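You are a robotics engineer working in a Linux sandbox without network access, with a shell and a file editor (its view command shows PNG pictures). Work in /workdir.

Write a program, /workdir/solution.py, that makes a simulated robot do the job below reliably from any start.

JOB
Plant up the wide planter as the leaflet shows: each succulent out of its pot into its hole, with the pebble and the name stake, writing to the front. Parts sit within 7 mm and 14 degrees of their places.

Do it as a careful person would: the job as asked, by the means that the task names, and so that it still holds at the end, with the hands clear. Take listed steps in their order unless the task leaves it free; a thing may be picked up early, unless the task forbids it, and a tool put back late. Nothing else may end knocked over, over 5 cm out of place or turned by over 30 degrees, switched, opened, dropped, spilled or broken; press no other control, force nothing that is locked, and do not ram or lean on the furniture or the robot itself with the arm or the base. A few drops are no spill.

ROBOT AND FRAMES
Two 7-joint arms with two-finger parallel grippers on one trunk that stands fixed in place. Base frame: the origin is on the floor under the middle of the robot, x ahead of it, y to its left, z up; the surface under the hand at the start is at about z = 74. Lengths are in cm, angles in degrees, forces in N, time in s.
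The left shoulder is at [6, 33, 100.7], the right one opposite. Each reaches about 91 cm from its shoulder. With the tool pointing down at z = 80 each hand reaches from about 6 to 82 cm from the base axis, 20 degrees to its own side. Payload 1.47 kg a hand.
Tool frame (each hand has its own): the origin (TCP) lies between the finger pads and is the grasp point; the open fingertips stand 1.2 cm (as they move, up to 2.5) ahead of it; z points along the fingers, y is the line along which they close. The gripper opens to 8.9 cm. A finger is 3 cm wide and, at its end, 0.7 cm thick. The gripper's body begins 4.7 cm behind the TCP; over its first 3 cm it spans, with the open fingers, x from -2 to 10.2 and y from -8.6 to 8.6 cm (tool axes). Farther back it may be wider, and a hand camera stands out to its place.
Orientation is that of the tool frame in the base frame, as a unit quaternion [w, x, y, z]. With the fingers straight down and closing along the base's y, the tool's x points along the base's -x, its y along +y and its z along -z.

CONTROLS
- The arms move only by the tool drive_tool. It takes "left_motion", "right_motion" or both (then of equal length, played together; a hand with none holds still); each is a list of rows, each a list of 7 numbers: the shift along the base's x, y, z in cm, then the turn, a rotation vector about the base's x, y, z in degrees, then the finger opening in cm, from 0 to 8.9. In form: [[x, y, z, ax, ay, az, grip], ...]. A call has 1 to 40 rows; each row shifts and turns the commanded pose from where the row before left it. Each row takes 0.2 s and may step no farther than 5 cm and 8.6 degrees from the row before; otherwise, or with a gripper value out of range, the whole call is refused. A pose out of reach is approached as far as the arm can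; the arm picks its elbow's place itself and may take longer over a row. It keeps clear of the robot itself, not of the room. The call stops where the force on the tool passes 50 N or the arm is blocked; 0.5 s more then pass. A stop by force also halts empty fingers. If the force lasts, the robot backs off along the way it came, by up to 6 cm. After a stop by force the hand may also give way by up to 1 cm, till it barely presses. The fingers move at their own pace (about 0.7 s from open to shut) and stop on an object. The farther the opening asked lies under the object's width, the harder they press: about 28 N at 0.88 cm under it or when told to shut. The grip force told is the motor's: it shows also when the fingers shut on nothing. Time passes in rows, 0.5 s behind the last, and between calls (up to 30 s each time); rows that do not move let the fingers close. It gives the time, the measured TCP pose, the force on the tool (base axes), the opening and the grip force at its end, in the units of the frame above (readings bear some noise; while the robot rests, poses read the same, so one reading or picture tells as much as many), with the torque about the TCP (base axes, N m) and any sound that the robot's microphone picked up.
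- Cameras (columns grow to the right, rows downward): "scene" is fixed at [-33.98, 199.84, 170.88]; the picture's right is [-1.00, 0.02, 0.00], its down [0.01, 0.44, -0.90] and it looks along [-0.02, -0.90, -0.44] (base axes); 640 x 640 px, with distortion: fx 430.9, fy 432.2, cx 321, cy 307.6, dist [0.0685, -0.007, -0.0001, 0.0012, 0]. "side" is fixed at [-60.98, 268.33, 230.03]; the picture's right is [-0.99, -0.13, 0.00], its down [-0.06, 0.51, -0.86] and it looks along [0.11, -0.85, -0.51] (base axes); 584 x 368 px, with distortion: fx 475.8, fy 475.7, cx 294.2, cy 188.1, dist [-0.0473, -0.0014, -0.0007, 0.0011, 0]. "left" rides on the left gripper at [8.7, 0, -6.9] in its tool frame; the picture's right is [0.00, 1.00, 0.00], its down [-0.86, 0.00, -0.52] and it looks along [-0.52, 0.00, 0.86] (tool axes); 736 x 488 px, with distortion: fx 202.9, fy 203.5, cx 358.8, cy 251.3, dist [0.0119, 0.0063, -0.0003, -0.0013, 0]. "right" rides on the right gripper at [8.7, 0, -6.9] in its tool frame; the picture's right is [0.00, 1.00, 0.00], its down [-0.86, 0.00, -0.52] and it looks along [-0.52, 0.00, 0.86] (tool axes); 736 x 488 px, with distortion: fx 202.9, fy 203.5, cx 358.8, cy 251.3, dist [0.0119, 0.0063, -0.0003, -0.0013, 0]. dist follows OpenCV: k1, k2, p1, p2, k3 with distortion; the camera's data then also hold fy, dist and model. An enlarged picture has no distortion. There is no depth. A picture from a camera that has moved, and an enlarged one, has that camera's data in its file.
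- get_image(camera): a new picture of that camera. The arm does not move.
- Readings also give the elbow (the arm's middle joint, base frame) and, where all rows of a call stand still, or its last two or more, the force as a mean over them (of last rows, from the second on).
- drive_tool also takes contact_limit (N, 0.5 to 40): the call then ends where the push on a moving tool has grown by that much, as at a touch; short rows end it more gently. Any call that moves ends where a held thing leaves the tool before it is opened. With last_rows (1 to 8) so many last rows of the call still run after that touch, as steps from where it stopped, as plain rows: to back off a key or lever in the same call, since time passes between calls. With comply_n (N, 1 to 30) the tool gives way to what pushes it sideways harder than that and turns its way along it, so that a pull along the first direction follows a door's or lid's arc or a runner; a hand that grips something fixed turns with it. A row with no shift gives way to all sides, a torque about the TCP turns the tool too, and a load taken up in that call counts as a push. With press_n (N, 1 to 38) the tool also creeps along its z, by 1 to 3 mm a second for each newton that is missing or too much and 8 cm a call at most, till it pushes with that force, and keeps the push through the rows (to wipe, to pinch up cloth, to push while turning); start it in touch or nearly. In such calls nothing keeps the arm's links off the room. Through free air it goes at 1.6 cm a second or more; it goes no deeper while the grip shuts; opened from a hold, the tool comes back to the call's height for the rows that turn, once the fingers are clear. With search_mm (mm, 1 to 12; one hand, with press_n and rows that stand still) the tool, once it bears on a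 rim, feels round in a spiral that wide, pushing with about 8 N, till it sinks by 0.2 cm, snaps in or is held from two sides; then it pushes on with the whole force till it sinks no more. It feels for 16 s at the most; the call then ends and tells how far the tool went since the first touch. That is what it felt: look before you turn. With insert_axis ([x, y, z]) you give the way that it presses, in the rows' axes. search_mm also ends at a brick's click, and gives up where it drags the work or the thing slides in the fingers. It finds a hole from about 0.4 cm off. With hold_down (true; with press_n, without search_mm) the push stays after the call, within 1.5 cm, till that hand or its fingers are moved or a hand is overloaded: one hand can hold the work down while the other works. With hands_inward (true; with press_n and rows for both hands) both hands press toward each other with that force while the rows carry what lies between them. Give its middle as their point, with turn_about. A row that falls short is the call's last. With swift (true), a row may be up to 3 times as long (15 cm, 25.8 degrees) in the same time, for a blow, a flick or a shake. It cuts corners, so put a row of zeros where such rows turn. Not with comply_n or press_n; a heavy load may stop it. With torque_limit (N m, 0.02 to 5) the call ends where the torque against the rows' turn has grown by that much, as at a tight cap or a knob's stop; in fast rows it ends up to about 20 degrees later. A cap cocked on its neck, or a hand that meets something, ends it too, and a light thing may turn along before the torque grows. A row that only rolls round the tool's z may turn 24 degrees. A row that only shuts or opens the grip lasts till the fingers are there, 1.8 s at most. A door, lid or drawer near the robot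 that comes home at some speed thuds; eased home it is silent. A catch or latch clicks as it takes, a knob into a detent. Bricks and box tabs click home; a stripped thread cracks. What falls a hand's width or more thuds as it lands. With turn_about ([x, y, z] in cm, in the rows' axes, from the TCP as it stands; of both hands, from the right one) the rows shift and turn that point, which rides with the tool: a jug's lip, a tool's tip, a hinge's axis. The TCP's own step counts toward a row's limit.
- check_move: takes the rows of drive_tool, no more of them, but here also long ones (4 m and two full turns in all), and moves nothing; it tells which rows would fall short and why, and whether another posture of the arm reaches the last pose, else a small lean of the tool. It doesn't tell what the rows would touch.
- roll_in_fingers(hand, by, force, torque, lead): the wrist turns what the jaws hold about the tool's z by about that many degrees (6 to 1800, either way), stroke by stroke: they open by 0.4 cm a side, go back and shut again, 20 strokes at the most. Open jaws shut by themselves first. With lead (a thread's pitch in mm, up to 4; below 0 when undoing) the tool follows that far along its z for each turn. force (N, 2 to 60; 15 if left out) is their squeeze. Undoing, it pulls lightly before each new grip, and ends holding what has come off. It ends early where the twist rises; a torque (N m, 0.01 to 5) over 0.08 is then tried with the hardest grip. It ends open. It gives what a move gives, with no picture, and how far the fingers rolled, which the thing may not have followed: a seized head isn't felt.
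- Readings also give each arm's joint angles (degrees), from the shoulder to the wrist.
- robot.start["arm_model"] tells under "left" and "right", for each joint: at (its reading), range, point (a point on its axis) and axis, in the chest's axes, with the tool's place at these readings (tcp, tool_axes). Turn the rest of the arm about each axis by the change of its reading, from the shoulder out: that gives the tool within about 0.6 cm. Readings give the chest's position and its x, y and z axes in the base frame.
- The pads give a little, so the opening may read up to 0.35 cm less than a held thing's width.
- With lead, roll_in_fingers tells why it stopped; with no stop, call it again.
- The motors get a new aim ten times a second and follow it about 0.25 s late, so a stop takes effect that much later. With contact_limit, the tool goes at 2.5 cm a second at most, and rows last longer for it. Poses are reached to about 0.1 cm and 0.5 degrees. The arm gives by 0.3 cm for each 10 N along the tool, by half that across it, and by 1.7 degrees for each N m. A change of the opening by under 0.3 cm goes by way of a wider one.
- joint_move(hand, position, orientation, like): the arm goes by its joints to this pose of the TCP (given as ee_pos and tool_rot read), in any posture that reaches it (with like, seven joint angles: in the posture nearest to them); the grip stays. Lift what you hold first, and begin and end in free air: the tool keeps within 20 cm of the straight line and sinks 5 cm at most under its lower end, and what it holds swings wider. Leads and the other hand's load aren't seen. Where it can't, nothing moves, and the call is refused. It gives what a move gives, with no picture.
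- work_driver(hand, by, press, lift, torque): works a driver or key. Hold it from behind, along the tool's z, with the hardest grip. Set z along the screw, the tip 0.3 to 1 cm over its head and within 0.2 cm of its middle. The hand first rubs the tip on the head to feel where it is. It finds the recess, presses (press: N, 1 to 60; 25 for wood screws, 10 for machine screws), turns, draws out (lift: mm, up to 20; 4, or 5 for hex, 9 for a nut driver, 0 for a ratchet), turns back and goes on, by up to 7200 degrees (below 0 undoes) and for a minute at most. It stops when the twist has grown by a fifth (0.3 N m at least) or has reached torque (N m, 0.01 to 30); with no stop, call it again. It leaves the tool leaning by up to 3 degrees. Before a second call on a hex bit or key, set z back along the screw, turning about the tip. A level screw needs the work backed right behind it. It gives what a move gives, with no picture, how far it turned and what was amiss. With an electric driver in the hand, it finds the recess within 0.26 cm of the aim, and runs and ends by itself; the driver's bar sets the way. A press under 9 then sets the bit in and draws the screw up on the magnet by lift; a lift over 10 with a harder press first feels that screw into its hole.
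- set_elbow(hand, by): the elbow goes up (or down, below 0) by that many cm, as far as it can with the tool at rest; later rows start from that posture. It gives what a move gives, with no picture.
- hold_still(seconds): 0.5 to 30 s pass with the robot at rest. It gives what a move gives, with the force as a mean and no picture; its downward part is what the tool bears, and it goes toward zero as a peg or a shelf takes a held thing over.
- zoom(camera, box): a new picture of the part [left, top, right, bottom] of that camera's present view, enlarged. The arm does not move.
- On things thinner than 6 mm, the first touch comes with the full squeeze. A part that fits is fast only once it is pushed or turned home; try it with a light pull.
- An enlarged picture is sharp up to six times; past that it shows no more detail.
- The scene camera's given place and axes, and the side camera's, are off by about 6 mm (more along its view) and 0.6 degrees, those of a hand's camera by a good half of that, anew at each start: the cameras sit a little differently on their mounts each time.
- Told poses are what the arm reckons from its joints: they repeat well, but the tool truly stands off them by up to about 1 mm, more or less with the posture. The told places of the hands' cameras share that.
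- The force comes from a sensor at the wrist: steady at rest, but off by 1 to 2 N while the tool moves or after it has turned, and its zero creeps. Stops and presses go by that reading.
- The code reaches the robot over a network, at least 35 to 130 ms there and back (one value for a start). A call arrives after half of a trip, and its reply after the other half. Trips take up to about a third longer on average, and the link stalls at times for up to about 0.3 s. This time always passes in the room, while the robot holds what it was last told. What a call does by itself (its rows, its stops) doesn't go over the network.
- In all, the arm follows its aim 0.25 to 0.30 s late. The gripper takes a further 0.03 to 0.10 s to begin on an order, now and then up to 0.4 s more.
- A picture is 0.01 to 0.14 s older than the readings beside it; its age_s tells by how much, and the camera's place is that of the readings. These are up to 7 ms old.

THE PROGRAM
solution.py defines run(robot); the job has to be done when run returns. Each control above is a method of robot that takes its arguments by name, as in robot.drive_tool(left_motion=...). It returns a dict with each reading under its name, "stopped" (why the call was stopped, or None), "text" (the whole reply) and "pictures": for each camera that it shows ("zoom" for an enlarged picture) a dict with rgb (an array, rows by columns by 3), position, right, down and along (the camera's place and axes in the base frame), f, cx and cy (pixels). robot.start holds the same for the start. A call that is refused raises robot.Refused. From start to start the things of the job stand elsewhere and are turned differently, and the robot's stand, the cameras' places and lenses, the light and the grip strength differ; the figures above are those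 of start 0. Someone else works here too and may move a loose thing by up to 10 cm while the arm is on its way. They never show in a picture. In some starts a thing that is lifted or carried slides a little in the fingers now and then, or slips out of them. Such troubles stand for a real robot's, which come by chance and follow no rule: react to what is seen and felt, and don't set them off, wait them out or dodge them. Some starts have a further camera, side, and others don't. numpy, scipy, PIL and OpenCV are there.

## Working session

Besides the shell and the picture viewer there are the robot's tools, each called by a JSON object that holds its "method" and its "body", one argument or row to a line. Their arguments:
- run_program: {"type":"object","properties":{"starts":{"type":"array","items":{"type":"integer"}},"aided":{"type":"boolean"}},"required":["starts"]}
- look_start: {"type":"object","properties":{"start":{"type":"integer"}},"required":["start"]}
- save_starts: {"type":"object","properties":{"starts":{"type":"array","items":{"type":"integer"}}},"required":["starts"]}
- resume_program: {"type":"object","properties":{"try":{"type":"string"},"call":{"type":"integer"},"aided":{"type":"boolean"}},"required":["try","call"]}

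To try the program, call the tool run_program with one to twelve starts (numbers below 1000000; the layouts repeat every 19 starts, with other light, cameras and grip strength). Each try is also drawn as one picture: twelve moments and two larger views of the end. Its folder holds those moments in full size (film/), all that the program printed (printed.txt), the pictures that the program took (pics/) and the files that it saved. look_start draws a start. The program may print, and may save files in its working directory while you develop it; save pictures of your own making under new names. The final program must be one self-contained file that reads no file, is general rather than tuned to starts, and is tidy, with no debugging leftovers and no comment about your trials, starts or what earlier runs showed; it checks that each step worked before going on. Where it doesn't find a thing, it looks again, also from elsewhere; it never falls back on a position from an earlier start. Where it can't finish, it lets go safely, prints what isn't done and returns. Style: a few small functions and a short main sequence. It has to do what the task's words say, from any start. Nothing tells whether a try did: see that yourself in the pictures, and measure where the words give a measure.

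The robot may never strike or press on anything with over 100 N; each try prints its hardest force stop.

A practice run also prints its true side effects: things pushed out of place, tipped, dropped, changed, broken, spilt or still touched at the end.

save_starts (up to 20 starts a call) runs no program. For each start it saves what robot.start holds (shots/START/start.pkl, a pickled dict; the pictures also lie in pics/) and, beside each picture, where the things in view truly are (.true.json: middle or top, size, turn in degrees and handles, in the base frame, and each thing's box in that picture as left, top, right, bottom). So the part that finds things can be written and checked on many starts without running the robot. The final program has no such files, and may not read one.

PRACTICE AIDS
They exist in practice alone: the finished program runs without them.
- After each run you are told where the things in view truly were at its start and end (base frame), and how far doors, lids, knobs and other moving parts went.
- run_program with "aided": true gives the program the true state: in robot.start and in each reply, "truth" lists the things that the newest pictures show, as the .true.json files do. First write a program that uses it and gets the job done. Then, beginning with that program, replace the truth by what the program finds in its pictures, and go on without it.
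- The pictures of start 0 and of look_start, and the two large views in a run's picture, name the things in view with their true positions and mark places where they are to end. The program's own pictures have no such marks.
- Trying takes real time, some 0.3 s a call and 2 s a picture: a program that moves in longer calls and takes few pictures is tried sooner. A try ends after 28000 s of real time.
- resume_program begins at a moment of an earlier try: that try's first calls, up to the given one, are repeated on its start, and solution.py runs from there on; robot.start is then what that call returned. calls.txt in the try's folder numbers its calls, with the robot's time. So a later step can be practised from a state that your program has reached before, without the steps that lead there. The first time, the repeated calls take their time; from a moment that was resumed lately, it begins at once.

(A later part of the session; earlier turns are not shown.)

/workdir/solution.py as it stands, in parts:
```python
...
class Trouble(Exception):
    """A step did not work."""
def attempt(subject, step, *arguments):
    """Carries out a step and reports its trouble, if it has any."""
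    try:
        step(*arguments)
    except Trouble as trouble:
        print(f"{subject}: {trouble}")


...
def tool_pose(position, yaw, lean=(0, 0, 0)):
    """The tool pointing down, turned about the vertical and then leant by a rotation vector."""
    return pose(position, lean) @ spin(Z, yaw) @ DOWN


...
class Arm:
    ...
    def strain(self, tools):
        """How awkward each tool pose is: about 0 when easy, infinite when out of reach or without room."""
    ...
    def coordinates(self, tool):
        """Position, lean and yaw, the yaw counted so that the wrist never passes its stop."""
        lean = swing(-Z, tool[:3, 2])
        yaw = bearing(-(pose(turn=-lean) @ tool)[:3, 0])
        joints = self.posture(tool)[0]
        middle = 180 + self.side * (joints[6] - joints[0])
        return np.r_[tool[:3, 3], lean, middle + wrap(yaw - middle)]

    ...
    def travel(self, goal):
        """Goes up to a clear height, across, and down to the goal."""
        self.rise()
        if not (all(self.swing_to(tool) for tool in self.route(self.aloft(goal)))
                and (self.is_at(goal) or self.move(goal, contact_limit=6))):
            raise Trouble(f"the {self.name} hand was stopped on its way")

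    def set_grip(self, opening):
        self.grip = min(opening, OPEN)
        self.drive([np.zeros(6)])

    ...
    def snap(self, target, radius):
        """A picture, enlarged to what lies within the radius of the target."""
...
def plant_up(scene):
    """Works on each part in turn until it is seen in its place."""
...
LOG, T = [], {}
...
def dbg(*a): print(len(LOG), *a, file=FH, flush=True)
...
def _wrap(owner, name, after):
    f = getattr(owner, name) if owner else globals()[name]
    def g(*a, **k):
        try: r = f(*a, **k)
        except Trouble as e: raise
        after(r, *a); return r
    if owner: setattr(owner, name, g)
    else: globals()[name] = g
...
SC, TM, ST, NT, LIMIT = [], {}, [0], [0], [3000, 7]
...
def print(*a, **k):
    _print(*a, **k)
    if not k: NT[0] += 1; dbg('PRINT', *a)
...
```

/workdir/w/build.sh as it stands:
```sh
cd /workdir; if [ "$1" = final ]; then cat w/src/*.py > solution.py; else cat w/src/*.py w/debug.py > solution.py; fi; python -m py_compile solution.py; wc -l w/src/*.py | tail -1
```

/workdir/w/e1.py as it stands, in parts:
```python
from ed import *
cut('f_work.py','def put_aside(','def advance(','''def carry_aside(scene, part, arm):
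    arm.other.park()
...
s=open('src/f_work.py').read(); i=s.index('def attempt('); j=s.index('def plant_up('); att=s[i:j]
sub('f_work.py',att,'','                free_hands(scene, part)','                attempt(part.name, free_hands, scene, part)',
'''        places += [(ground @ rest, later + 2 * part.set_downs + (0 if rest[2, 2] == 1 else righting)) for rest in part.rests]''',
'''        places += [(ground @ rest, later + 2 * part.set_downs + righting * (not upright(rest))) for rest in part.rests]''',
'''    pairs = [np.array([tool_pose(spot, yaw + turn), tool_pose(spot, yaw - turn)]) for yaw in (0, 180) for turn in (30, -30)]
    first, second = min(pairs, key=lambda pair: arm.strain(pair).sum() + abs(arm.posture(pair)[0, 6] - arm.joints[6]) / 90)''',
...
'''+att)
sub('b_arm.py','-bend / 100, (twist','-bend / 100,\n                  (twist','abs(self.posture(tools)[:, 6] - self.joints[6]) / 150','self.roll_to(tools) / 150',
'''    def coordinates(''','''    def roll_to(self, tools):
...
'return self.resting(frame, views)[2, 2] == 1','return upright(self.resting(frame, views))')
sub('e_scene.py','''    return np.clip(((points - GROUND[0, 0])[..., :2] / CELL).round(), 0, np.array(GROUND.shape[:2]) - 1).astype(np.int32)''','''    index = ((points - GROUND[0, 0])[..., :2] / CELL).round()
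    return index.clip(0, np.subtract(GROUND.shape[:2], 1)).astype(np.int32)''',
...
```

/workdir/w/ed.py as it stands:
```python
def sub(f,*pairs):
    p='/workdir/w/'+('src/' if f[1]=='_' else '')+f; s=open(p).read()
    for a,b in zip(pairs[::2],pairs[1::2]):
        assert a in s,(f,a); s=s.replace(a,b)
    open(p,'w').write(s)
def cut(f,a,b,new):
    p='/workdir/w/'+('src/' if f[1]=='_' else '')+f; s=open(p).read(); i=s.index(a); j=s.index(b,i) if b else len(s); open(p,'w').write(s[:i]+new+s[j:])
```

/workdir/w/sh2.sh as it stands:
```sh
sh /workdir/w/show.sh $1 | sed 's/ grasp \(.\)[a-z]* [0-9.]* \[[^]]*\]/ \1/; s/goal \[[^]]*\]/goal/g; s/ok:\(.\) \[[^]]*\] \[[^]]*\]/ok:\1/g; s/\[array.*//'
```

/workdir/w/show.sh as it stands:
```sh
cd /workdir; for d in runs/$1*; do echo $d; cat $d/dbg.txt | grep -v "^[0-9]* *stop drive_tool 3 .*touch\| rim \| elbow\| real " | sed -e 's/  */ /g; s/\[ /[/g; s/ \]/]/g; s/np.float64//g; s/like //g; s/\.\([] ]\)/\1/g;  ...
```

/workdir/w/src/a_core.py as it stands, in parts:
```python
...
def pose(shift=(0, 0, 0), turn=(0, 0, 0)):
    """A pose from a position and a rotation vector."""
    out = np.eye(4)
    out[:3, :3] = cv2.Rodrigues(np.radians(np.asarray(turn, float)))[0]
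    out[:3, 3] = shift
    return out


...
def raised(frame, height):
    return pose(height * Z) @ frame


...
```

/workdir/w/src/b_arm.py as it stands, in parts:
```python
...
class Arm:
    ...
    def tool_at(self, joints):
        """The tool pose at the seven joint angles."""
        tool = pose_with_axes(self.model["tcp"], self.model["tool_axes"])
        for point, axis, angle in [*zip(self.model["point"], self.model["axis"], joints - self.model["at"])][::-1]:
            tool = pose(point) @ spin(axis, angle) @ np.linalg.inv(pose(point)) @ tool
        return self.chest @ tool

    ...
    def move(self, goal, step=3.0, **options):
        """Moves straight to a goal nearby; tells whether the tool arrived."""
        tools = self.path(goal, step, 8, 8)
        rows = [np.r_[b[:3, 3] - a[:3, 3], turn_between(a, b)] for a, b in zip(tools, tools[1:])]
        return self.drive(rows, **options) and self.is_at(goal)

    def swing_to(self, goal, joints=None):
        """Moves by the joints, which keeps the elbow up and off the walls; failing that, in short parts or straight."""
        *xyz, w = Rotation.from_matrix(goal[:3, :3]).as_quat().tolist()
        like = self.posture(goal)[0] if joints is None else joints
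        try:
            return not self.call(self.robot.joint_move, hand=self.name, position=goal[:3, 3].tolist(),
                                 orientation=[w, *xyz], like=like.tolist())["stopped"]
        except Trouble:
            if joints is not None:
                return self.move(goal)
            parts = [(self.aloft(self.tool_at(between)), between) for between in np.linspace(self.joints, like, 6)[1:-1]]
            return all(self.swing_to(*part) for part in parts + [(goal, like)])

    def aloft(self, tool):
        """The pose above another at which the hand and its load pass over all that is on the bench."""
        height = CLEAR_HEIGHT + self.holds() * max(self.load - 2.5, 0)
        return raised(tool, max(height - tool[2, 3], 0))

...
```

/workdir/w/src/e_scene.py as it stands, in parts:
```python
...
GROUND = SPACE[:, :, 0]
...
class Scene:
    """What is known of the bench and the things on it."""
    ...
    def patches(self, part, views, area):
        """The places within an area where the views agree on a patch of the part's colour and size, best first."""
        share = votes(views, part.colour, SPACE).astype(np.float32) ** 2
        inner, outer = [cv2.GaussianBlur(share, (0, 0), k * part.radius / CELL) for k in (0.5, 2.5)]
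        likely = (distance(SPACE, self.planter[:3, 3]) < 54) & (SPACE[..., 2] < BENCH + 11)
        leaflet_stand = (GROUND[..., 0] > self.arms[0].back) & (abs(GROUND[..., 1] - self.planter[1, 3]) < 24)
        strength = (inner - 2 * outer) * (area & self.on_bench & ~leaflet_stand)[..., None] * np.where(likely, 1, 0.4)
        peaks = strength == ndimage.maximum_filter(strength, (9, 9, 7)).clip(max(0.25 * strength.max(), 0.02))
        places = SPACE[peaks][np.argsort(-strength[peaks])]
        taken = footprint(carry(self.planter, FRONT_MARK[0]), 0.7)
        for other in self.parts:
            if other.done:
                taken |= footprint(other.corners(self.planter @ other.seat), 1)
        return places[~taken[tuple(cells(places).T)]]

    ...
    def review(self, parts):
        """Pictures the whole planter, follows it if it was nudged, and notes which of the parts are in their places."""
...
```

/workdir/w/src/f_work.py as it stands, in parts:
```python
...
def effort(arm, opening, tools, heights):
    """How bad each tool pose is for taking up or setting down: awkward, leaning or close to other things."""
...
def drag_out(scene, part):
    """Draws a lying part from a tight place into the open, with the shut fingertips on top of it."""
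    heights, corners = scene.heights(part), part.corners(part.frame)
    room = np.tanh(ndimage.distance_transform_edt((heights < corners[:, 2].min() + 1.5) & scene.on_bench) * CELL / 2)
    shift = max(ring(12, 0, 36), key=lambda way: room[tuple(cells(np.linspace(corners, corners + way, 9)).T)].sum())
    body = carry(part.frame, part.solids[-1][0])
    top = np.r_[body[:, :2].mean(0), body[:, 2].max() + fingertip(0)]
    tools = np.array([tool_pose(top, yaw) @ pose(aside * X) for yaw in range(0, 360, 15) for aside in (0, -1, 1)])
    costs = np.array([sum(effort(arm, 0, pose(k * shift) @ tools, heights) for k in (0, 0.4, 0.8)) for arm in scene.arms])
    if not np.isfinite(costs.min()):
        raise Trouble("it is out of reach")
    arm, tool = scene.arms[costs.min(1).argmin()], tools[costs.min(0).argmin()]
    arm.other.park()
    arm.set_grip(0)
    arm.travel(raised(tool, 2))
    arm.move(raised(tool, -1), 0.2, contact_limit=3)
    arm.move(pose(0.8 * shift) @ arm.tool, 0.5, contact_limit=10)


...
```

```bash
cd /workdir/w; python - <<'E'
from ed import *
sub('f_work.py','''    arm.move(pose(0.8 * shift) @ arm.tool, 0.5, contact_limit=10)
''','''    pressed = raised(arm.tool, -0.2)
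    arm.move(pressed)
    arm.move(pose(0.8 * shift) @ pressed, 0.5, contact_limit=10)
    scene.known = False  # the planter may have been nudged
''','''    costs = np.array([sum(effort(arm, 0, pose(k * shift) @ tools, heights) for k in (0, 0.4, 0.8)) for arm in scene.arms])
''','''    stations = [pose(share * shift) @ tools for share in (0, 0.4, 0.8)]
    costs = np.array([sum(effort(arm, 0, station, heights) for station in stations) for arm in scene.arms])
''')
sub('b_arm.py','''            parts = [(self.aloft(self.tool_at(between)), between) for between in np.linspace(self.joints, like, 6)[1:-1]]
            return all(self.swing_to(*part) for part in parts + [(goal, like)])
''','''            stops = [(self.aloft(self.tool_at(angles)), angles) for angles in np.linspace(self.joints, like, 6)[1:-1]]
            return all(self.swing_to(*stop) for stop in stops + [(goal, like)])
''')
E
sh build.sh; awk 'length>120' src/*.py
```

```text
 1232 total
```

{"method": "run_program", "body": {
  "starts": [190,192,195,197]
}}

```text
start 190: the program ran to its end; ended at 744 s after 381 calls; force stops 0; side effects: none; picture: runs/042_start190/film.png
truly, at the start (base frame, cm): white ghost plant middle [64.2, 24.8, 79.4], turned -89.0 degrees; coppertone sedum middle [45.3, 19.5, 78.2], turned -105.0 degrees; purple aeonium middle [45.6, 11.9, 78.2], turned -94.0 degrees; dwarf aloe middle [72.9, 19.7, 78.6], turned 90.0 degrees; pink echeveria middle [43.6, -40.2, 76.4], turned -83.0 degrees; blue chalk senecio middle [63.9, -38.6, 79.7], turned -90.0 degrees; golden sedum middle [60.5, -46.1, 79.1], turned 161.0 degrees; name stake middle [55.2, -44.5, 79.7], turned -90.0 degrees; river pebble middle [55.0, -38.0, 76.0], turned -90.0 degrees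; dwarf aloe nursery pot middle [55.4, 15.5, 77.8], turned -89.0 degrees; wide planter middle [59.5, -6.5, 77.9], turned -90.0 degrees; coppertone sedum nursery pot middle [64.4, 15.7, 77.8], turned -89.0 degrees; purple aeonium nursery pot middle [55.3, 24.5, 77.8], turned -89.0 degrees; four-pot board middle [59.9, 20.1, 75.1], turned -89.0 degrees; white ghost plant nursery pot middle [64.2, 24.7, 77.8], turned -89.0 degrees; golden sedum nursery pot middle [55.0, -29.5, 77.8], turned -90.0 degrees
truly, at the end (base frame, cm): white ghost plant middle [59.5, -13.7, 80.4], turned 1.0 degrees; coppertone sedum middle [52.9, -10.1, 80.4], turned 1.0 degrees; purple aeonium middle [66.4, -9.7, 80.4], turned -90.0 degrees; dwarf aloe middle [59.5, -6.6, 80.8], turned 2.0 degrees; pink echeveria middle [52.7, -3.2, 80.4], turned 91.0 degrees; blue chalk senecio middle [65.9, -2.9, 80.7], turned -89.0 degrees; golden sedum middle [59.3, 1.0, 80.4], turned -86.0 degrees; name stake middle [70.0, -6.4, 82.4], turned -89.0 degrees; river pebble middle [48.9, -6.5, 81.2], turned 179.0 degrees; golden sedum nursery pot middle [55.0, -29.5, 77.8], turned -90.0 degrees; purple aeonium nursery pot middle [55.3, 24.5, 77.8], turned -89.0 degrees; three-pot board middle [59.5, -36.5, 75.7], turned -90.0 degrees; blue chalk senecio nursery pot middle [64.0, -38.5, 77.8], turned -89.0 degrees; pink echeveria nursery pot middle [64.0, -29.5, 77.8], turned -90.0 degrees; dwarf aloe nursery pot middle [55.4, 15.5, 77.8], turned -89.0 degrees; white ghost plant nursery pot middle [64.4, 24.6, 77.8], turned -89.0 degrees
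All parts are in place.

start 192: the program ran to its end; ended at 793 s after 412 calls; force stops 0; side effects: none; picture: runs/042_start192/film.png
truly, at the start (base frame, cm): white ghost plant middle [64.0, 35.7, 79.4], turned -90.0 degrees; coppertone sedum middle [73.1, 32.9, 78.2], turned 146.0 degrees; purple aeonium middle [54.5, 46.6, 76.3], turned 98.0 degrees; dwarf aloe middle [47.9, 32.4, 78.6], turned -160.0 degrees; pink echeveria middle [48.2, -36.8, 78.2], turned -105.0 degrees; blue chalk senecio middle [47.8, -28.0, 78.5], turned 93.0 degrees; golden sedum middle [66.2, -36.1, 79.1], turned 41.0 degrees; name stake middle [55.2, -34.5, 79.7], turned -90.0 degrees; river pebble middle [55.0, -28.0, 76.0], turned -90.0 degrees; dwarf aloe nursery pot middle [55.0, 26.5, 77.8], turned -90.0 degrees; golden sedum nursery pot middle [55.0, -19.5, 77.8], turned -90.0 degrees; purple aeonium nursery pot middle [55.0, 35.5, 77.8], turned -90.0 degrees; coppertone sedum nursery pot middle [64.0, 26.5, 77.8], turned -90.0 degrees; wide planter middle [59.5, 3.5, 77.9], turned -90.0 degrees; four-pot board middle [59.5, 31.0, 75.1], turned -90.0 degrees; three-pot board middle [59.5, -26.5, 75.7], turned -90.0 degrees
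truly, at the end (base frame, cm): white ghost plant middle [59.2, -3.9, 80.4], turned 1.0 degrees; coppertone sedum middle [52.9, -0.1, 80.4], turned 179.0 degrees; purple aeonium middle [65.8, -0.1, 80.4], turned -1.0 degrees; dwarf aloe middle [59.5, 3.6, 80.8], turned 93.0 degrees; pink echeveria middle [52.5, 7.1, 80.4], turned 1.0 degrees; blue chalk senecio middle [66.3, 7.2, 80.7], turned 93.0 degrees; golden sedum middle [59.5, 10.8, 80.4], turned 91.0 degrees; name stake middle [69.9, 3.5, 82.4], turned -90.0 degrees; river pebble middle [48.9, 3.3, 81.2], turned -29.0 degrees; purple aeonium nursery pot middle [55.0, 35.5, 77.8], turned -90.0 degrees; dwarf aloe nursery pot middle [55.0, 26.5, 77.8], turned -90.0 degrees; golden sedum nursery pot middle [55.0, -19.5, 77.8], turned -90.0 degrees; four-pot board middle [59.5, 31.0, 75.1], turned -90.0 degrees; white ghost plant nursery pot middle [64.1, 35.5, 77.8], turned -89.0 degrees; three-pot board middle [59.5, -26.5, 75.7], turned -90.0 degrees; blue chalk senecio nursery pot middle [64.0, -28.5, 77.8], turned -90.0 degrees
dwarf aloe: the left hand was stopped on its way
All parts are in place.

start 195: the program ran to its end; ended at 788 s after 401 calls; force stops 0; side effects: none; picture: runs/042_start195/film.png
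truly, at the start (base frame, cm): white ghost plant middle [63.8, 41.4, 79.4], turned -88.0 degrees; coppertone sedum middle [45.2, 35.2, 78.2], turned -56.0 degrees; purple aeonium middle [71.3, 40.3, 78.2], turned 112.0 degrees; dwarf aloe middle [49.9, 22.6, 76.2], turned -107.0 degrees; pink echeveria middle [44.5, -36.7, 76.2], turned 30.0 degrees; blue chalk senecio middle [61.3, -36.9, 78.5], turned -104.0 degrees; golden sedum middle [55.6, -7.5, 78.6], turned 98.0 degrees; name stake middle [55.2, -29.5, 79.7], turned -90.0 degrees; river pebble middle [55.9, -24.4, 76.0], turned 167.0 degrees; golden sedum nursery pot middle [55.0, -14.5, 77.8], turned -90.0 degrees; wide planter middle [59.5, 8.5, 77.9], turned -90.0 degrees; dwarf aloe nursery pot middle [55.2, 31.9, 77.8], turned -88.0 degrees; pink echeveria nursery pot middle [64.0, -14.5, 77.8], turned -90.0 degrees; three-pot board middle [59.5, -21.5, 75.7], turned -90.0 degrees; blue chalk senecio nursery pot middle [64.0, -23.5, 77.8], turned -90.0 degrees
truly, at the end (base frame, cm): white ghost plant middle [59.2, 1.4, 80.4], turned 1.0 degrees; coppertone sedum middle [53.0, 4.9, 80.4], turned -1.0 degrees; purple aeonium middle [65.9, 4.4, 80.4], turned 90.0 degrees; dwarf aloe middle [59.6, 8.7, 80.8], turned -2.0 degrees; pink echeveria middle [53.0, 12.2, 80.4], turned -89.0 degrees; blue chalk senecio middle [66.0, 12.1, 80.7], turned -1.0 degrees; golden sedum middle [59.4, 15.9, 80.4], turned 0.0 degrees; name stake middle [69.9, 8.5, 82.4], turned -90.0 degrees; river pebble middle [48.9, 8.5, 81.2], turned 169.0 degrees; purple aeonium nursery pot middle [54.9, 40.9, 77.8], turned -88.0 degrees; dwarf aloe nursery pot middle [55.2, 31.9, 77.8], turned -88.0 degrees; four-pot board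 middle [59.6, 36.5, 75.1], turned -88.0 degrees; white ghost plant nursery pot middle [63.7, 41.2, 77.8], turned -87.0 degrees; coppertone sedum nursery pot middle [64.2, 32.2, 77.8], turned -88.0 degrees; golden sedum nursery pot middle [54.9, -14.5, 77.8], turned -89.0 degrees; three-pot board middle [59.5, -21.5, 75.7], turned -90.0 degrees
golden sedum: it left the fingers
pink echeveria: the right hand was stopped on its way up
All parts are in place.

start 197: the program ran to its end; ended at 672 s after 335 calls; force stops 0; side effects: none; picture: runs/042_start197/film.png
truly, at the start (base frame, cm): white ghost plant middle [64.0, 35.7, 79.4], turned -90.0 degrees; coppertone sedum middle [73.9, 29.9, 78.2], turned -120.0 degrees; purple aeonium middle [46.8, 30.7, 78.2], turned 54.0 degrees; dwarf aloe middle [52.9, 19.2, 78.9], turned -12.0 degrees; pink echeveria middle [47.6, -21.8, 78.2], turned -85.0 degrees; blue chalk senecio middle [46.0, -31.8, 78.5], turned 48.0 degrees; golden sedum middle [71.6, -30.9, 78.2], turned -37.0 degrees; name stake middle [55.2, -34.5, 79.7], turned -90.0 degrees; river pebble middle [55.0, -28.0, 76.0], turned -90.0 degrees; golden sedum nursery pot middle [55.0, -19.5, 77.8], turned -90.0 degrees; dwarf aloe nursery pot middle [55.0, 26.5, 77.8], turned -90.0 degrees; pink echeveria nursery pot middle [64.0, -19.5, 77.8], turned -90.0 degrees; three-pot board middle [59.5, -26.5, 75.7], turned -90.0 degrees; wide planter middle [59.5, 3.5, 77.9], turned -90.0 degrees; blue chalk senecio nursery pot middle [64.0, -28.5, 77.8], turned -90.0 degrees; purple aeonium nursery pot middle [55.0, 35.5, 77.8], turned -90.0 degrees
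truly, at the end (base frame, cm): white ghost plant middle [59.5, -3.6, 80.4], turned -89.0 degrees; coppertone sedum middle [53.2, 0.0, 80.4], turned -90.0 degrees; purple aeonium middle [66.1, -0.2, 80.4], turned 90.0 degrees; dwarf aloe middle [59.5, 3.5, 80.8], turned 88.0 degrees; pink echeveria middle [53.1, 7.1, 80.4], turned -90.0 degrees; blue chalk senecio middle [66.1, 7.3, 80.7], turned -179.0 degrees; golden sedum middle [59.3, 10.8, 80.4], turned 3.0 degrees; name stake middle [70.3, 3.5, 82.4], turned -89.0 degrees; river pebble middle [49.0, 3.7, 81.2], turned -14.0 degrees; purple aeonium nursery pot middle [55.0, 35.5, 77.8], turned -90.0 degrees; dwarf aloe nursery pot middle [55.0, 26.5, 77.8], turned -90.0 degrees; golden sedum nursery pot middle [55.0, -19.5, 77.8], turned -90.0 degrees; four-pot board middle [59.5, 31.0, 75.1], turned -90.0 degrees; white ghost plant nursery pot middle [64.0, 35.5, 77.8], turned -90.0 degrees; three-pot board middle [59.5, -26.5, 75.7], turned -90.0 degrees; blue chalk senecio nursery pot middle [64.0, -28.5, 77.8], turned -90.0 degrees
All parts are in place.
```

```bash
cd /workdir/w; sh sh2.sh 042
```

```text
runs/042_start190
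6 survey ends [(56.5), (-67.0)] 
14 planter [59.48 -6.54] .33
 5.5 5.518 PURPLE [45.61 11.66 80.51] tilt 0 1.8 r [0] cov .54 19 gripped 5.0 goal [.11] in ok:p
 4.1 4.126 BLUE C [63.99 -38.6 81.91] tilt 0 1.05 r [.08] cov .67 27 gripped 4.52 goal [.17] in ok:b
 3.6 3.634 WHITE [64.3 24.63 81.94] tilt 0 1.05 l [.08] cov .78 35 gripped 4.28 goal [.59] in ok:w
 5.5 5.542 DWARF [72.97 19.68 80.64] tilt 0 1.8 l [.2] cov .56 43 gripped 4.35 goal [.35] insert False [.13 .01 4.92]
47 held 14.0 [37.2 8.09 85.11] tilt 9 slid [-.5 -.35 -.07] [2 -2 -4] 4.35 goal [.15] in ok:d
 4.5 4.554 GOLDEN [60.36 -46.15 81.61] tilt 0 1.05 r [.08] cov .68 55 gripped 4.52 goal [.06] in ok:g
 -.0 .0 .0 -.062 NAME S not at [63.5 24.5 84] 1.8
 .0 .9 .9 .966 NAME S not at [93.5 18 76] 1.8
 .8 .8 .0 .870 NAME S not at [91 19.5 78] 1.8
76 survey ends [(56.5), (-67.0)] 
 .1 1.4 1.480 writing .0477
80 NAME S [55.33 -44.47 83.31] tilt 3 1.8 r [.04] cov .87 81 gripped 4.39 goal [1.25] in writing .0353 ok:n
 1.5 1.588 RIVER [54.93 -38.09 76.02] tilt 0 1.8 r [.22] cov .91 89 gripped 2.41 goal [.96] in ok:r
 5.6 5.696 COPPER [45.17 19.5 80.58] tilt 0 1.8 l [0] cov .60 97 gripped 5.03 goal [.1] in ok:c
 8.6 8.6104 PINK E [41.01 -40.59 76.82] tilt 82 1.8 r [3.23] cov .69 105 gripped 5.0 goal [5.11] in ok:p ok:p ok:b ok:w ok:d ok:g writing .1483 ok:n ok:r ok:c ok:p
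112 PRINT All parts are in place.
runs/042_start192
6 survey ends [(65.5), (-57.5)] 
14 planter [59.43 3.32] .03
 8.7 8.718 PURPLE [54.39 49.05 76.48] tilt 85 1.8 l [.66] cov .49 19 gripped 4.48 goal [8.68]
 5.2 5.223 PURPLE [37.6 7.26 80.53] tilt 0 1.8 l [.08] cov .69 24 gripped 4.87 goal [.16] in ok:p
 5.6 5.631 BLUE C [47.59 -28.32 80.64] tilt 0 1.8 r [.36] cov .70 32 gripped 4.55 goal [.43] in ok:b
 3.3 3.339 WHITE [64.07 35.34 81.99] tilt 0 1.05 l [0] cov .49 40 gripped 4.44 goal [.15] insert False [-.08 -.01 5]
44 held 15.1 [37.18 7.38 84.23] tilt 1 slid [.36 -.12 .26] [-0 1 88] 4.38 goal [.19] in ok:w
 5.8 5.851 DWARF [47.9 32.39 80.68] tilt 0 1.8 l [0] cov .52 52 gripped 4.2 goal [.24] insert False [-.06 .03 4.88]
53 stop drive_tool 6 [37.55, 7.48, 96.36] : the held thing left the tool 
53 PRINT dwarf aloe: the left hand was stopped on its way
 16.2 16.1 .0 16.257 DWARF [35.7 19.96 76.39] tilt 86 1.8 l [1.23] cov .63 58 gripped 4.09 goal [3.73] insert False [.05 -.04 4.93]
62 held 12.8 [37.8 7.27 84.1] tilt 54 slid [-.53 .17 .2] [0 -4 -1] 3.92 goal [3.79] in ok:d
 5.7 5.769 GOLDEN [66.13 -36.1 81.57] tilt 0 1.05 r [.08] cov .75 70 gripped 4.51 goal [.31] in ok:g
 .0 1.6 1.677 writing .0530
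77 NAME S [55.22 -34.61 83.24] tilt 4 1.8 r [.6] cov .74 78 gripped 4.41 goal [1.79] in writing .0229 ok:n
 1.6 1.685 RIVER [54.85 -28.16 76.06] tilt 0 1.8 r [.21] cov .89 86 gripped 2.42 goal [1.17] in ok:r
 5.4 5.493 COPPER [73.22 32.96 80.6] tilt 0 1.8 l [.1] cov .56 94 gripped 4.87 goal [.08] in ok:c
 5.5 5.5101 PINK E [47.84 -37.1 80.64] tilt 0 1.8 r [0] cov .80 102 gripped 5.21 goal [1.14] in ok:p ok:p ok:b ok:w ok:d ok:g writing .1401 ok:n ok:r ok:c ok:p
109 PRINT All parts are in place.
runs/042_start195
6 survey ends [(78.0), (-52.0)] 
14 planter [59.42 8.46] -.02
 5.1 5.118 PURPLE [71.18 40.47 80.55] tilt 0 1.8 l [.08] cov .73 19 gripped 5.01 goal [.08] in ok:p
 4.6 4.626 BLUE C [61.32 -36.97 80.54] tilt 0 1.8 r [.51] cov .65 27 gripped 4.23 goal [.85] in ok:b
 3.5 3.534 WHITE [63.79 41.22 81.94] tilt 0 1.05 l [0] cov .61 35 gripped 4.44 goal [.03] in ok:w
 9.4 9.442 DWARF [49.21 20.26 76.56] tilt 84 1.8 l [.11] cov .72 43 gripped 4.08 goal [10.69]
 8.0 8.047 DWARF [36.16 5.14 76.45] tilt 86 1.8 l [1.61] cov .65 48 gripped 4.32 goal [2.78] in ok:d
 5.4 5.455 GOLDEN [55.31 -6.69 81.04] tilt 16 1.8 l [.6] cov .70 56 gripped 4.35
56 stop drive_tool None [55.24, -6.48, 96.29] ): the held thing left the tool 
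56 PRINT golden sedum: it left the fingers
 9.3 9.360 GOLDEN [47.9 -3.07 77.09] tilt 79 1.8 r [1.43] cov .76 61 gripped 4.41 goal [9.25]
 5.2 5.265 GOLDEN [37.24 -7.69 80.58] tilt 0 1.8 l [0] cov .73 66 gripped 4.44 goal [.01] in ok:g
 .0 1.4 1.473 writing .0724
73 NAME S [55.32 -29.46 83.29] tilt 3 1.8 r [1.75] cov .81 74 gripped 4.41 goal [1.34] in writing .0184 ok:n
 1.9 1.981 RIVER [55.78 -24.39 75.99] tilt 0 1.8 r [.02] cov .85 82 gripped 2.4 goal [.93] in ok:r
 5.0 5.089 COPPER [45.04 35.02 80.7] tilt 0 1.8 l [0] cov .55 90 gripped 4.89 goal [0] in ok:c
 9.8 9.897 PINK E [42.33 -38.1 76.83] tilt 81 1.8 r [1.1] cov .70 98 gripped 5.28
98 stop drive_tool None [42.2, -38.13, 88.43] ): the held thing left the tool 
98 PRINT pink echeveria: the right hand was stopped on its way up
 5.6 5.6102 PINK E [44.91 -35.72 80.58] tilt 0 1.8 r [0] cov .79 103 gripped 5.19 goal [1.65] in ok:p ok:p ok:b ok:w ok:d ok:g writing .0961 ok:n ok:r ok:c ok:p
110 PRINT All parts are in place.
runs/042_start197
6 survey ends [(68.5), (-57.0)] 
14 planter [59.49 3.63] .16
 6.0 6.018 PURPLE [47.04 30.94 80.49] tilt 0 1.8 l [.09] cov .68 19 gripped 5.15 goal [.16] in ok:p
 6.2 6.226 BLUE C [45.97 -31.78 80.6] tilt 0 1.8 r [.35] cov .62 27 gripped 4.29 goal [.45] in ok:b
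 3.4 3.434 WHITE [64.03 35.62 81.93] tilt 0 1.05 l [0] cov .51 35 gripped 4.64 goal [.15] in ok:w
 6.1 6.142 DWARF [52.65 18.46 81.02] tilt 21 1.8 l [1.04] cov .57 43 gripped 4.77 goal [.72] in ok:d
 5.5 5.550 GOLDEN [71.82 -30.88 80.58] tilt 0 1.8 r [.08] cov .75 51 gripped 4.24 goal [.58] insert False [-0 .1 4.98]
55 held 14.4 [37.46 -7.33 84.9] tilt 9 slid [-.19 .02 .04] [2 1 -4] 4.24 goal [.69] in ok:g
 .0 1.3 1.3 1.362 writing .0508
62 NAME S [55.39 -34.38 83.43] tilt 4 1.8 r [.61] cov .73 63 gripped 4.4 goal [1.03] in writing .0324 ok:n
 1.5 1.570 RIVER [54.98 -27.85 76.05] tilt 0 1.8 r [.25] cov .92 71 gripped 2.4 goal [1.7] in ok:r
 5.2 5.278 COPPER [73.77 30.15 80.61] tilt 0 1.8 l [.15] cov .55 79 gripped 4.32 goal [.08] in ok:c
 5.6 5.686 PINK E [47.47 -21.97 80.57] tilt 0 1.8 r [0] cov .74 87 gripped 4.67 goal [.59] in ok:p ok:p ok:b ok:w ok:d ok:g writing .1583 ok:n ok:r ok:c ok:p
94 PRINT All parts are in place.
```

```bash
cd /workdir/w; python - <<'E'
from ed import *
sub('e_scene.py','''        leaflet_stand = (GROUND[..., 0] > self.arms[0].back) & (abs(GROUND[..., 1] - self.planter[1, 3]) < 24)
        strength = (inner - 2 * outer) * (area & self.on_bench & ~leaflet_stand)[..., None] * np.where(likely, 1, 0.4)
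''','''        before_leaflet = GROUND[..., 0] < self.arms[0].back + 4
        strength = (inner - 2 * outer) * (area & self.on_bench & before_leaflet)[..., None] * np.where(likely, 1, 0.4)
''')
E
cat > rdrop.py <<'E'

LIMIT[:] = 3600, 40
MOVES = 8
_bring, DONE = bring, set()
def bring(scene, part, arm):
    if part.name not in DONE:
        DONE.add(part.name)
        rng = np.random.default_rng(int(abs(arm.tool[:3, 3].sum()) * 100))
        if rng.random() < (1 if not isinstance(part, Plant) else 0.6):
            k = np.clip(rng.uniform(-0.35, 1.1), 0, 1)
            goal = arm.aloft(arm.tool); goal[:2, 3] += k * ((scene.planter @ part.seat)[:2, 3] - goal[:2, 3])
            if not np.isfinite(arm.strain(goal[None])[0]): goal, k = arm.aloft(arm.tool), 0
            arm.travel(goal); arm.set_grip(7); arm.set_grip(0); arm.snap(goal[:3, 3] - 12 * Z, 20)
            t = T.get(part.name, {}); dbg('DROPPED %.2f' % k, (t.get('centre', 0) - scene.planter[:3, 3]).round(1), t.get('tilt')); raise Trouble('dropped')
    _bring(scene, part, arm)
def _run(robot):
    scene = Scene(robot)
    for p in scene.parts: p.vain_searches = 2
    for arm in scene.arms: attempt("start", arm.swing_to, tool_pose(arm.tool[:3, 3], 180))
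    _wrap(None, 'drag_out', lambda r, s, p: dbg('dragged', [a.coordinates(a.tool) for a in s.arms if a.grip == 0]))
    plant_up(scene); print([p.name for p in scene.parts if not p.done])
    if scene.known: scene.review(scene.parts)
    print([p.name for p in scene.parts if not p.done])
E
sh build.sh; cat rdrop.py >> ../solution.py
```

```text
 1232 total
```

{"method": "run_program", "body": {
  "starts": [22,23],
  "aided": true
}}

```text
start 22: the program ran to its end; ended at 1083 s after 565 calls; force stops 0; side effects: none; picture: runs/043_start22/film.png
truly, at the start (base frame, cm): white ghost plant middle [64.5, 41.4, 79.4], turned -94.0 degrees; coppertone sedum middle [70.8, 27.7, 78.2], turned 47.0 degrees; purple aeonium middle [45.1, 38.7, 78.2], turned -23.0 degrees; dwarf aloe middle [54.9, 32.8, 79.8], turned -94.0 degrees; pink echeveria middle [45.5, -26.5, 78.2], turned -127.0 degrees; blue chalk senecio middle [60.9, -36.3, 78.5], turned 134.0 degrees; golden sedum middle [50.0, -35.4, 78.2], turned -144.0 degrees; name stake middle [55.9, -30.2, 79.7], turned -89.0 degrees; river pebble middle [55.5, -23.7, 76.0], turned -89.0 degrees; golden sedum nursery pot middle [55.3, -15.2, 77.8], turned -89.0 degrees; three-pot board middle [59.9, -22.1, 75.7], turned -89.0 degrees; pink echeveria nursery pot middle [64.3, -15.0, 77.8], turned -89.0 degrees; blue chalk senecio nursery pot middle [64.5, -24.0, 77.8], turned -89.0 degrees; purple aeonium nursery pot middle [55.5, 41.8, 77.8], turned -94.0 degrees; wide planter middle [59.5, 8.5, 77.9], turned -90.0 degrees; dwarf aloe nursery pot middle [54.9, 32.8, 77.8], turned -94.0 degrees
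truly, at the end (base frame, cm): white ghost plant middle [59.2, 1.3, 80.4], turned 2.0 degrees; coppertone sedum middle [52.7, 5.0, 80.4], turned 0.0 degrees; purple aeonium middle [66.1, 4.9, 80.4], turned 90.0 degrees; dwarf aloe middle [59.5, 8.3, 80.8], turned 94.0 degrees; pink echeveria middle [52.7, 11.9, 80.4], turned 90.0 degrees; blue chalk senecio middle [65.9, 12.0, 80.7], turned -86.0 degrees; golden sedum middle [59.5, 15.4, 80.4], turned 0.0 degrees; name stake middle [70.0, 8.4, 82.4], turned -90.0 degrees; river pebble middle [49.0, 8.3, 81.2], turned -119.0 degrees; wide planter middle [59.5, 8.5, 77.9], turned -90.0 degrees; pink echeveria nursery pot middle [64.3, -15.0, 77.8], turned -89.0 degrees; golden sedum nursery pot middle [55.3, -15.2, 77.8], turned -89.0 degrees; planting leaflet middle [86.8, 2.0, 87.3], turned -90.0 degrees; blue chalk senecio nursery pot middle [64.5, -24.0, 77.8], turned -89.0 degrees; three-pot board middle [60.0, -22.1, 75.7], turned -89.0 degrees; purple aeonium nursery pot middle [55.5, 41.8, 77.8], turned -94.0 degrees
purple aeonium: dropped
dwarf aloe: dropped
name stake: dropped
river pebble: dropped
pink echeveria: dropped
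[]
[]

start 23: the program ran to its end; ended at 1716 s after 914 calls; force stops 0; side effects: bowl pot black tipped; bowl pot black was pushed out of place; bowl copper was dropped, not set down; bowl chalk was dropped, not set down; bowl gold was dropped, not set down; bowl pink was dropped, not set down; picture: runs/043_start23/film.png
truly, at the start (base frame, cm): white ghost plant middle [69.0, 30.7, 79.4], turned -90.0 degrees; coppertone sedum middle [57.5, 39.5, 78.2], turned -40.0 degrees; purple aeonium middle [51.2, 25.5, 78.2], turned -8.0 degrees; dwarf aloe middle [75.6, 21.3, 78.6], turned 80.0 degrees; pink echeveria middle [69.2, -24.3, 79.4], turned -90.0 degrees; blue chalk senecio middle [52.9, -28.6, 78.5], turned 20.0 degrees; golden sedum middle [78.2, -30.6, 78.2], turned 89.0 degrees; name stake middle [60.2, -39.5, 79.7], turned -90.0 degrees; river pebble middle [60.0, -33.0, 76.0], turned -90.0 degrees; dwarf aloe nursery pot middle [60.0, 21.5, 77.8], turned -90.0 degrees; purple aeonium nursery pot middle [60.0, 30.5, 77.8], turned -90.0 degrees; coppertone sedum nursery pot middle [69.0, 21.5, 77.8], turned -90.0 degrees; four-pot board middle [64.5, 26.0, 75.1], turned -90.0 degrees; wide planter middle [64.5, -1.5, 77.9], turned -90.0 degrees; white ghost plant nursery pot middle [69.0, 30.5, 77.8], turned -90.0 degrees
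truly, at the end (base frame, cm): white ghost plant middle [64.8, -8.6, 80.4], turned -177.0 degrees; coppertone sedum middle [57.7, -5.4, 80.4], turned -180.0 degrees; purple aeonium middle [71.3, -5.3, 80.4], turned 176.0 degrees; dwarf aloe middle [64.3, -1.4, 80.8], turned -179.0 degrees; pink echeveria middle [58.0, 2.1, 80.4], turned -177.0 degrees; blue chalk senecio middle [71.3, 1.9, 80.7], turned -2.0 degrees; golden sedum middle [64.3, 5.7, 80.4], turned -1.0 degrees; name stake middle [67.5, -32.4, 80.3], turned 122.0 degrees; river pebble middle [53.9, -1.6, 81.2], turned -33.0 degrees; wide planter middle [64.5, -1.5, 77.9], turned -90.0 degrees; golden sedum nursery pot middle [60.1, -24.2, 78.4], turned -88.0 degrees; pink echeveria nursery pot middle [68.9, -24.4, 77.8], turned -90.0 degrees; planting leaflet middle [91.5, -4.1, 87.3], turned -89.0 degrees; blue chalk senecio nursery pot middle [69.0, -33.6, 77.8], turned -89.0 degrees; three-pot board middle [64.5, -31.5, 75.7], turned -90.0 degrees; dwarf aloe nursery pot middle [60.0, 21.0, 78.3], turned -90.0 degrees
purple aeonium: dropped
blue chalk senecio: dropped
blue chalk senecio: the left hand was stopped on its way
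golden sedum: dropped
golden sedum: the fingers met something
golden sedum: it is out of reach
golden sedum: the fingers met something
golden sedum: the fingers met something
name stake: dropped
name stake: it is out of reach
name stake: it is nowhere to be seen
river pebble: dropped
coppertone sedum: dropped
pink echeveria: dropped
pink echeveria: the fingers met something
['name stake']
['name stake']
```

```bash
cd /workdir/w; sh sh2.sh 043 | grep -v "dropped$"
```

```text
runs/043_start22
6 survey ends [(68.5), (-52.5)] 
14 planter [59.49 8.5] .45 [59.5, 8.5, 77.9]
 5.0 5.018 PURPLE [45.4 38.5 80.6] err [.33 -.19 -.26] tilt 0/0 yaw 3 1.8 l [.08] cov .73 19 gripped 4.83 gripped .0
20 DROPPED .42 [-6.3 17.1 4.2] 0
 4.9 4.924 PURPLE [53.5 25.5 80.7] err [.34 -.1 -.2] tilt 0/0 yaw 2 1.8 l [.08] cov .75 25 gripped 5.08 goal [.09] in ok:p [76.2, 84.5]
 5.2 5.232 BLUE C [61 -36.5 80.5] err [.12 -.16 -.29] tilt 0/0 yaw -0 1.8 r [.33] cov .67 33 gripped 4.51 goal [.86] in ok:b [76.2, 85.2]
 3.5 3.540 WHITE [64.5 41.1 82] err [-.02 -.29 0] tilt 0/0 yaw 0 1.05 l [0] cov .71 41 gripped 4.43 goal [.03] in ok:w [76.2, 84.6]
 3.5 3.548 DWARF [54.8 32.7 81.9] err [-.06 -.16 -.1] tilt 0/0 yaw 0 1.05 l [0] cov .63 49 gripped 3.73 gripped .0
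50 DROPPED .84 [-17.7 23.3 2.1] 86
50 PRINT dwarf aloe: dropped seated dwarf False [38.8 67.2 -123.2] [1] [73.6, 78.6] seated dwarf False [347.79 881.59 -1570.43] [1] [73.6, 78.6] seated dwarf False [525.51 1335.84 -2377.34] [1] [73.6, 78.6]
54 DWARF not at [58.73 12.35 79] 1.05
60 survey ends [(68.5), (-52.5)] 
 9.5 9.564 DWARF [43.8 30.6 76.3] err [.08 -.04 .06] tilt 85/86 yaw -0 1.8 l [1.61] cov .68 65 gripped 4.16 goal [4.69]
65 REFUSED joint_move it found no way there; nothing moved in ok:d [76.2, 85.4]
 5.1 5.172 GOLDEN [50.1 -35.7 80.6] err [.07 -.25 -.16] tilt 0/0 yaw -1 1.8 r [.33] cov .67 73 gripped 4.35 goal [1.47] in ok:g [76.2, 84.6]
 .2 1.5 1.580 writing .0502
80 NAME S [56.1 -30.3 83.4] err [0 -.07 .03] tilt 3/3 yaw -0 1.8 r [1.78] cov .80 81 gripped 4.4 gripped .0
82 DROPPED .07 [4.7 -38.8 1] 90
 .0 5.6 5.686 writing .2142
86 NAME S [67.5 -31.7 75.2] err [-.08 -.01 .19] tilt 91/90 yaw -134 1.8 r [.08] cov .81 87 stop drive_tool 3 [66.52, -34.05, 77.38] ): touch  gripped 2.4 goal [11.31]
 5.2 5.2 5.291 writing -.2317
91 NAME S [36 -5 74.2] err [.09 -.03 .14] tilt 90/90 yaw -156 1.8 r [2.96] cov .80 92 stop drive_tool 3 [35.86, -4.72, 76.56] ): touch  gripped 4.4 goal [8.25] in writing .0256 ok:n [77.6, 87.2]
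 2.1 2.199 RIVER [55.6 -23.8 76] err [.09 -.11 .01] tilt 0/0 yaw -1 1.8 r [.45] cov .86 100 gripped 2.4 gripped .0
101 DROPPED .00 [-24.4 -16.2 1.2] 81
 -.0 .0 .0 -.0105 RIVER not at [55.6 -23.63 79] 1.8
111 survey ends [(78.0), (-52.5)] 
 1.9 1.9115 RIVER [36.1 -6.6 75.3] err [.17 -.12 .13] tilt 81/81 yaw -1 1.8 l [2.77] cov .91 116 gripped 2.4 goal [15.48]
116 REFUSED joint_move it found no way there; nothing moved
 2.1 2.1120 RIVER [37.5 7.9 75.1] err [.06 -.06 .02] tilt 0/0 yaw 30 1.8 r [0] cov .92 121 gripped 2.4 goal [.98] in ok:r [80.1, 82.3]
 5.4 5.4128 COPPER [71.1 27.6 80.7] err [.27 -.11 -.13] tilt 0/0 yaw 1 1.8 l [.13] cov .67 129 gripped 5.05 goal [.02] in ok:c [76.2, 84.6]
 6.1 6.1136 PINK E [44.9 -27.2 80.6] err [-.11 -.08 -.21] tilt 0/0 yaw -1 1.8 r [0] cov .76 137 gripped 4.59 gripped .0
138 DROPPED .44 [-21.7 -3.8 2.4] 85
142 PINK E not at [48.34 -9.96 79] 1.8
148 survey ends [(78.0), (-52.5)] 
 9.7 9.7152 PINK E [40.5 4.2 76.3] err [.14 .14 -.23] tilt 86/85 yaw -0 1.8 r [1.68] cov .68 153 gripped 5.05 goal [8.56] in ok:p [76.2, 84.5]
156 PRINT [] ok:p [76.2, 84.5] ok:b [76.2, 85.2] ok:w [76.2, 84.6] ok:d [76.2, 85.4] ok:g [76.2, 84.6] writing .2650 ok:n [77.6, 87.2] ok:r [80.1, 82.3] ok:c [76.2, 84.6] ok:p [76.2, 84.5]
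160 PRINT []
runs/043_start23
6 survey ends [(59.0), (-62.0)] 
14 planter [64.45 -1.5] -.02 [64.5, -1.5, 77.9]
 5.2 5.218 PURPLE [51.5 25.5 80.5] err [.25 -.04 -.36] tilt 0/0 yaw -3 1.8 r [.41] cov .55 19 gripped 5.16
19 stop drive_tool None [51.3, 25.2, 93.89] d): the held thing left the tool  gripped .0
20 DROPPED .87 [-13.3 31.7 2.3] 82
20 PRINT purple aeonium: dropped seated purple False [56.89 -66.92 -74.31] [0] [73.1, 79.5] seated purple False [1044.15 580.79 -3616.6] [1] [73.1, 79.5] seated purple False [384.91 377.38 -1747.81] [0] [73.1, 79.5]
24 PURPLE not at [68.43 -1.23 79] 1.8
30 survey ends [(59.0), (-62.0)] 
 6.3 6.334 PURPLE [50.6 32.8 76.9] err [.12 .08 .15] tilt 81/82 yaw 1 1.8 l [1.74] cov .52 35 gripped 5.04 goal [4.17] in ok:p [76.2, 84.5]
 5.4 5.442 BLUE C [52.9 -28.6 80.5] err [.01 -.01 -.28] tilt 0/0 yaw 1 1.8 r [.37] cov .68 43 gripped 4.24 gripped .0
44 DROPPED .00 [-20.3 -10.3 2] 86
 8.4 8.448 BLUE C [46.9 -11.8 76.6] err [.52 -.6 .46] tilt 86/86 yaw 23 1.8 l [1.66] cov .67 49 gripped 4.32 goal [6.43]
49 stop joint_move None [41.02, 6.03, 96.15] d thing left the tool 
49 PRINT blue chalk senecio: the left hand was stopped on its way
53 BLUE C not at [41.02 6.03 79] 1.8
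59 survey ends [(59.5), (-62.0)] 
 10.5 10.563 BLUE C [28.5 -22.4 76.6] err [.02 .11 .03] tilt 80/86 yaw -0 1.8 r [1.37] cov .67 64 gripped 4.28 goal [1.93] in ok:b [76.2, 85.2]
 3.4 3.471 WHITE [69.1 30.5 81.9] err [.06 -.19 -.06] tilt 0/0 yaw 0 1.05 l [.33] cov .42 72 gripped 4.28 goal [.38] in ok:w [76.2, 84.6]
 3.7 3.779 DWARF [74.3 21.3 80.8] err [-3.53 .12 2] tilt 84/0 yaw 15 1.8 l [3.72] cov .56 80 gripped 2.96 goal [13.42]
 6.8 6.884 DWARF [40.9 12.7 80.6] err [-.09 .01 -.15] tilt 0/0 yaw 1 1.8 r [.08] cov .49 85 gripped 4.48 goal [.71] insert False [-.06 -.02 4.86]
89 held 13.1 [40.7 -8 85.2] err [-.02 -.04 -.03] tilt 9/10 yaw 1 slid [.32 .44 -.21] [2 -0 -0] 4.52 goal [.3] in ok:d [76.2, 85.4]
 5.9 5.996 GOLDEN [78.2 -30.6 80.8] err [.04 .04 -.05] tilt 0/0 yaw 3 1.8 r [.33] cov .77 97 gripped 4.56 gripped .0
98 DROPPED .00 [13.4 -21.7 2.2] 86
 10.2 10.2102 GOLDEN [76.4 -21.3 76.8] err [-.07 -.23 .2] tilt 82/86 yaw 1 1.8 r [6.91] cov .78 103 stop drive_tool 4 [76.16, -20.85, 80.43] ): touch 
103 PRINT golden sedum: the fingers met something
 9.2 9.2107 GOLDEN [76.5 -21.1 76.6] err [.01 -.13 .06] tilt 82/86 yaw -0 1.8 r [10.28]
107 PRINT golden sedum: it is out of reach
 8.9 8.9111 GOLDEN [76.5 -21.2 76.6] err [-0 -.15 .07] tilt 83/86 yaw -4 1.8 r [7.41] cov .80 112 stop drive_tool 3 [76.3, -20.73, 78.9] ): touch 
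112 PRINT golden sedum: the fingers met something
 9.2 9.2116 GOLDEN [76.5 -21.2 76.6] err [-0 -.16 .09] tilt 83/86 yaw -12 1.8 r [7.67] cov .80 117 stop drive_tool 3 [76.31, -20.8, 79.17] ): touch 
117 PRINT golden sedum: the fingers met something
 9.1 9.1121 GOLDEN [76.5 -21.2 76.6] err [0 -.16 .07] tilt 83/86 yaw -0 1.8 r [7.24] cov .79 122 gripped 4.28 goal [8.46]
122 REFUSED joint_move it found no way there; nothing moved
 5.8 5.8126 GOLDEN [41.4 -9.1 80.6] err [.15 -.14 -.2] tilt 0/0 yaw 1 1.8 l [0] cov .71 127 gripped 4.44 goal [.12] in ok:g [76.2, 84.6]
 -.1 1.9 1.9134 writing .0447
134 NAME S [60.5 -39.5 83.4] err [.03 -.05 .07] tilt 4/3 yaw -0 1.8 r [1.53] cov .81 135 gripped 4.4 gripped .0
136 DROPPED .22 [3 -30.9 6.3] 142
 .1 .0 .1140 NAME S not at [63.43 -31.31 79] 1.8
146 survey ends [(59.5), (-62.0)] 
 .3 .0 .3150 NAME S not at [66.5 -32 82] 1.8
 .1 1.7 1.7154 writing -.0491
154 NAME S [66.4 -40.7 87.8] err [-1.11 -4.75 6.84] tilt 79/142 yaw -30 1.8
154 PRINT name stake: it is out of reach
 .0 .3 .4 .4158 NAME S not at [66.44 -40.74 87.81] 1.8
164 survey ends [(59.5), (-62.0)] 
 .0 .0 .0168 NAME S not at [66.5 -31.5 82] 1.8
 .0 .0 .0172 NAME S not at [25.5 -11 80] 1.8
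 .0 .4 .4176 NAME S not at [59.5 -33.5 76] 1.8
182 survey ends [(78.0), (-62.5)] 
186 NAME S not at [51 2 80] 1.8
 .0 .4 .3 .4190 NAME S not at [87 -7 80] 1.8
 .3 .3 -.0 .3194 NAME S not at [84.5 -8 82] 1.8
200 survey ends [(78.0), (-62.5)] 
 .0 .0 .0 .0204 NAME S not at [71 49 77] 1.8
 -.0 .8 -.0 .8208 NAME S not at [81 15.5 77] 1.8
212 NAME S not at [27 32 84] 1.8
212 PRINT name stake: it is nowhere to be seen
 .0 .0 .0 .0216 RIVER not at [71 49 77] 1.8
 2.0 .2 2.0220 RIVER [60 -33 76.2] err [-.02 -0 .16] tilt 0/0 yaw 0 1.8 r [.26] cov .91 221 gripped 2.4 gripped .0
222 DROPPED .00 [-25.2 -28.9 1.1] 120
 .0 -.0 .0226 RIVER not at [59.95 -33.17 79] 1.8
232 survey ends [(78.0), (-62.5)] 
 1.6 1.6236 RIVER [40.8 -29.6 75.1] err [0 .21 -.03] tilt 119/120 yaw 12 1.8 r [7.75] cov .72 237 gripped 2.4 goal [35.65]
 1.8 1.8241 RIVER [40.9 -7.4 75.2] err [.04 .03 .06] tilt 0/0 yaw 34 1.8 l [0] cov .86 242 gripped 2.4 goal [1.4] in ok:r [80.1, 82.3]
 5.5 5.5249 COPPER [57.5 39.3 80.4] err [.03 -.15 -.36] tilt 0/0 yaw -1 1.8 l [0] cov .60 250 gripped 4.32 gripped .0
251 DROPPED .00 [-12.7 40.8 2] 86
 7.2 7.2255 COPPER [49.9 37.6 76.8] err [.11 -.11 .32] tilt 78/86 yaw 4 1.8 l [2.99] cov .72 256 gripped 4.92 goal [1.37] in ok:c [76.2, 84.6]
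 4.7 4.7263 PINK E [68.9 -24.7 81.9] err [-.08 -.32 -.15] tilt 0/0 yaw 0 1.05 r [.06] cov .79 264 gripped 5.24 gripped .0
265 DROPPED .19 [3.9 -16.3 3] 104
 8.4 .0 8.4269 PINK E [68.6 -15.2 76.7] err [-.07 .06 .27] tilt 102/104 yaw -8 1.8 r [.47] cov .42 270 stop drive_tool 4 [68.0, -20.3, 82.56] ): touch 
270 PRINT pink echeveria: the fingers met something
 9.4 9.4274 PINK E [68.5 -15.2 76.6] err [-.13 .05 .19] tilt 104/104 yaw -9 1.8 r [1.27] cov .45 275 gripped 4.44 goal [11.14]
 12.9 12.9279 PINK E [39.6 -5.1 77] err [-.07 -.16 .3] tilt 80/82 yaw -9 1.8 r [1.33] cov .69 280 gripped 5.24 goal [5.15] in ok:p [76.2, 84.5]
283 PRINT ['name stake'] ok:p [76.2, 84.5] ok:b [76.2, 85.2] ok:w [76.2, 84.6] ok:d [76.2, 85.4] ok:g [76.2, 84.6] seated name s False [6.16 5.25 0] [.98 .98] [75.2, 85.4] ok:r [80.1, 82.3] ok:c [76.2, 84.6] ok:p [76.2, 84.5]
287 PRINT ['name stake']
```

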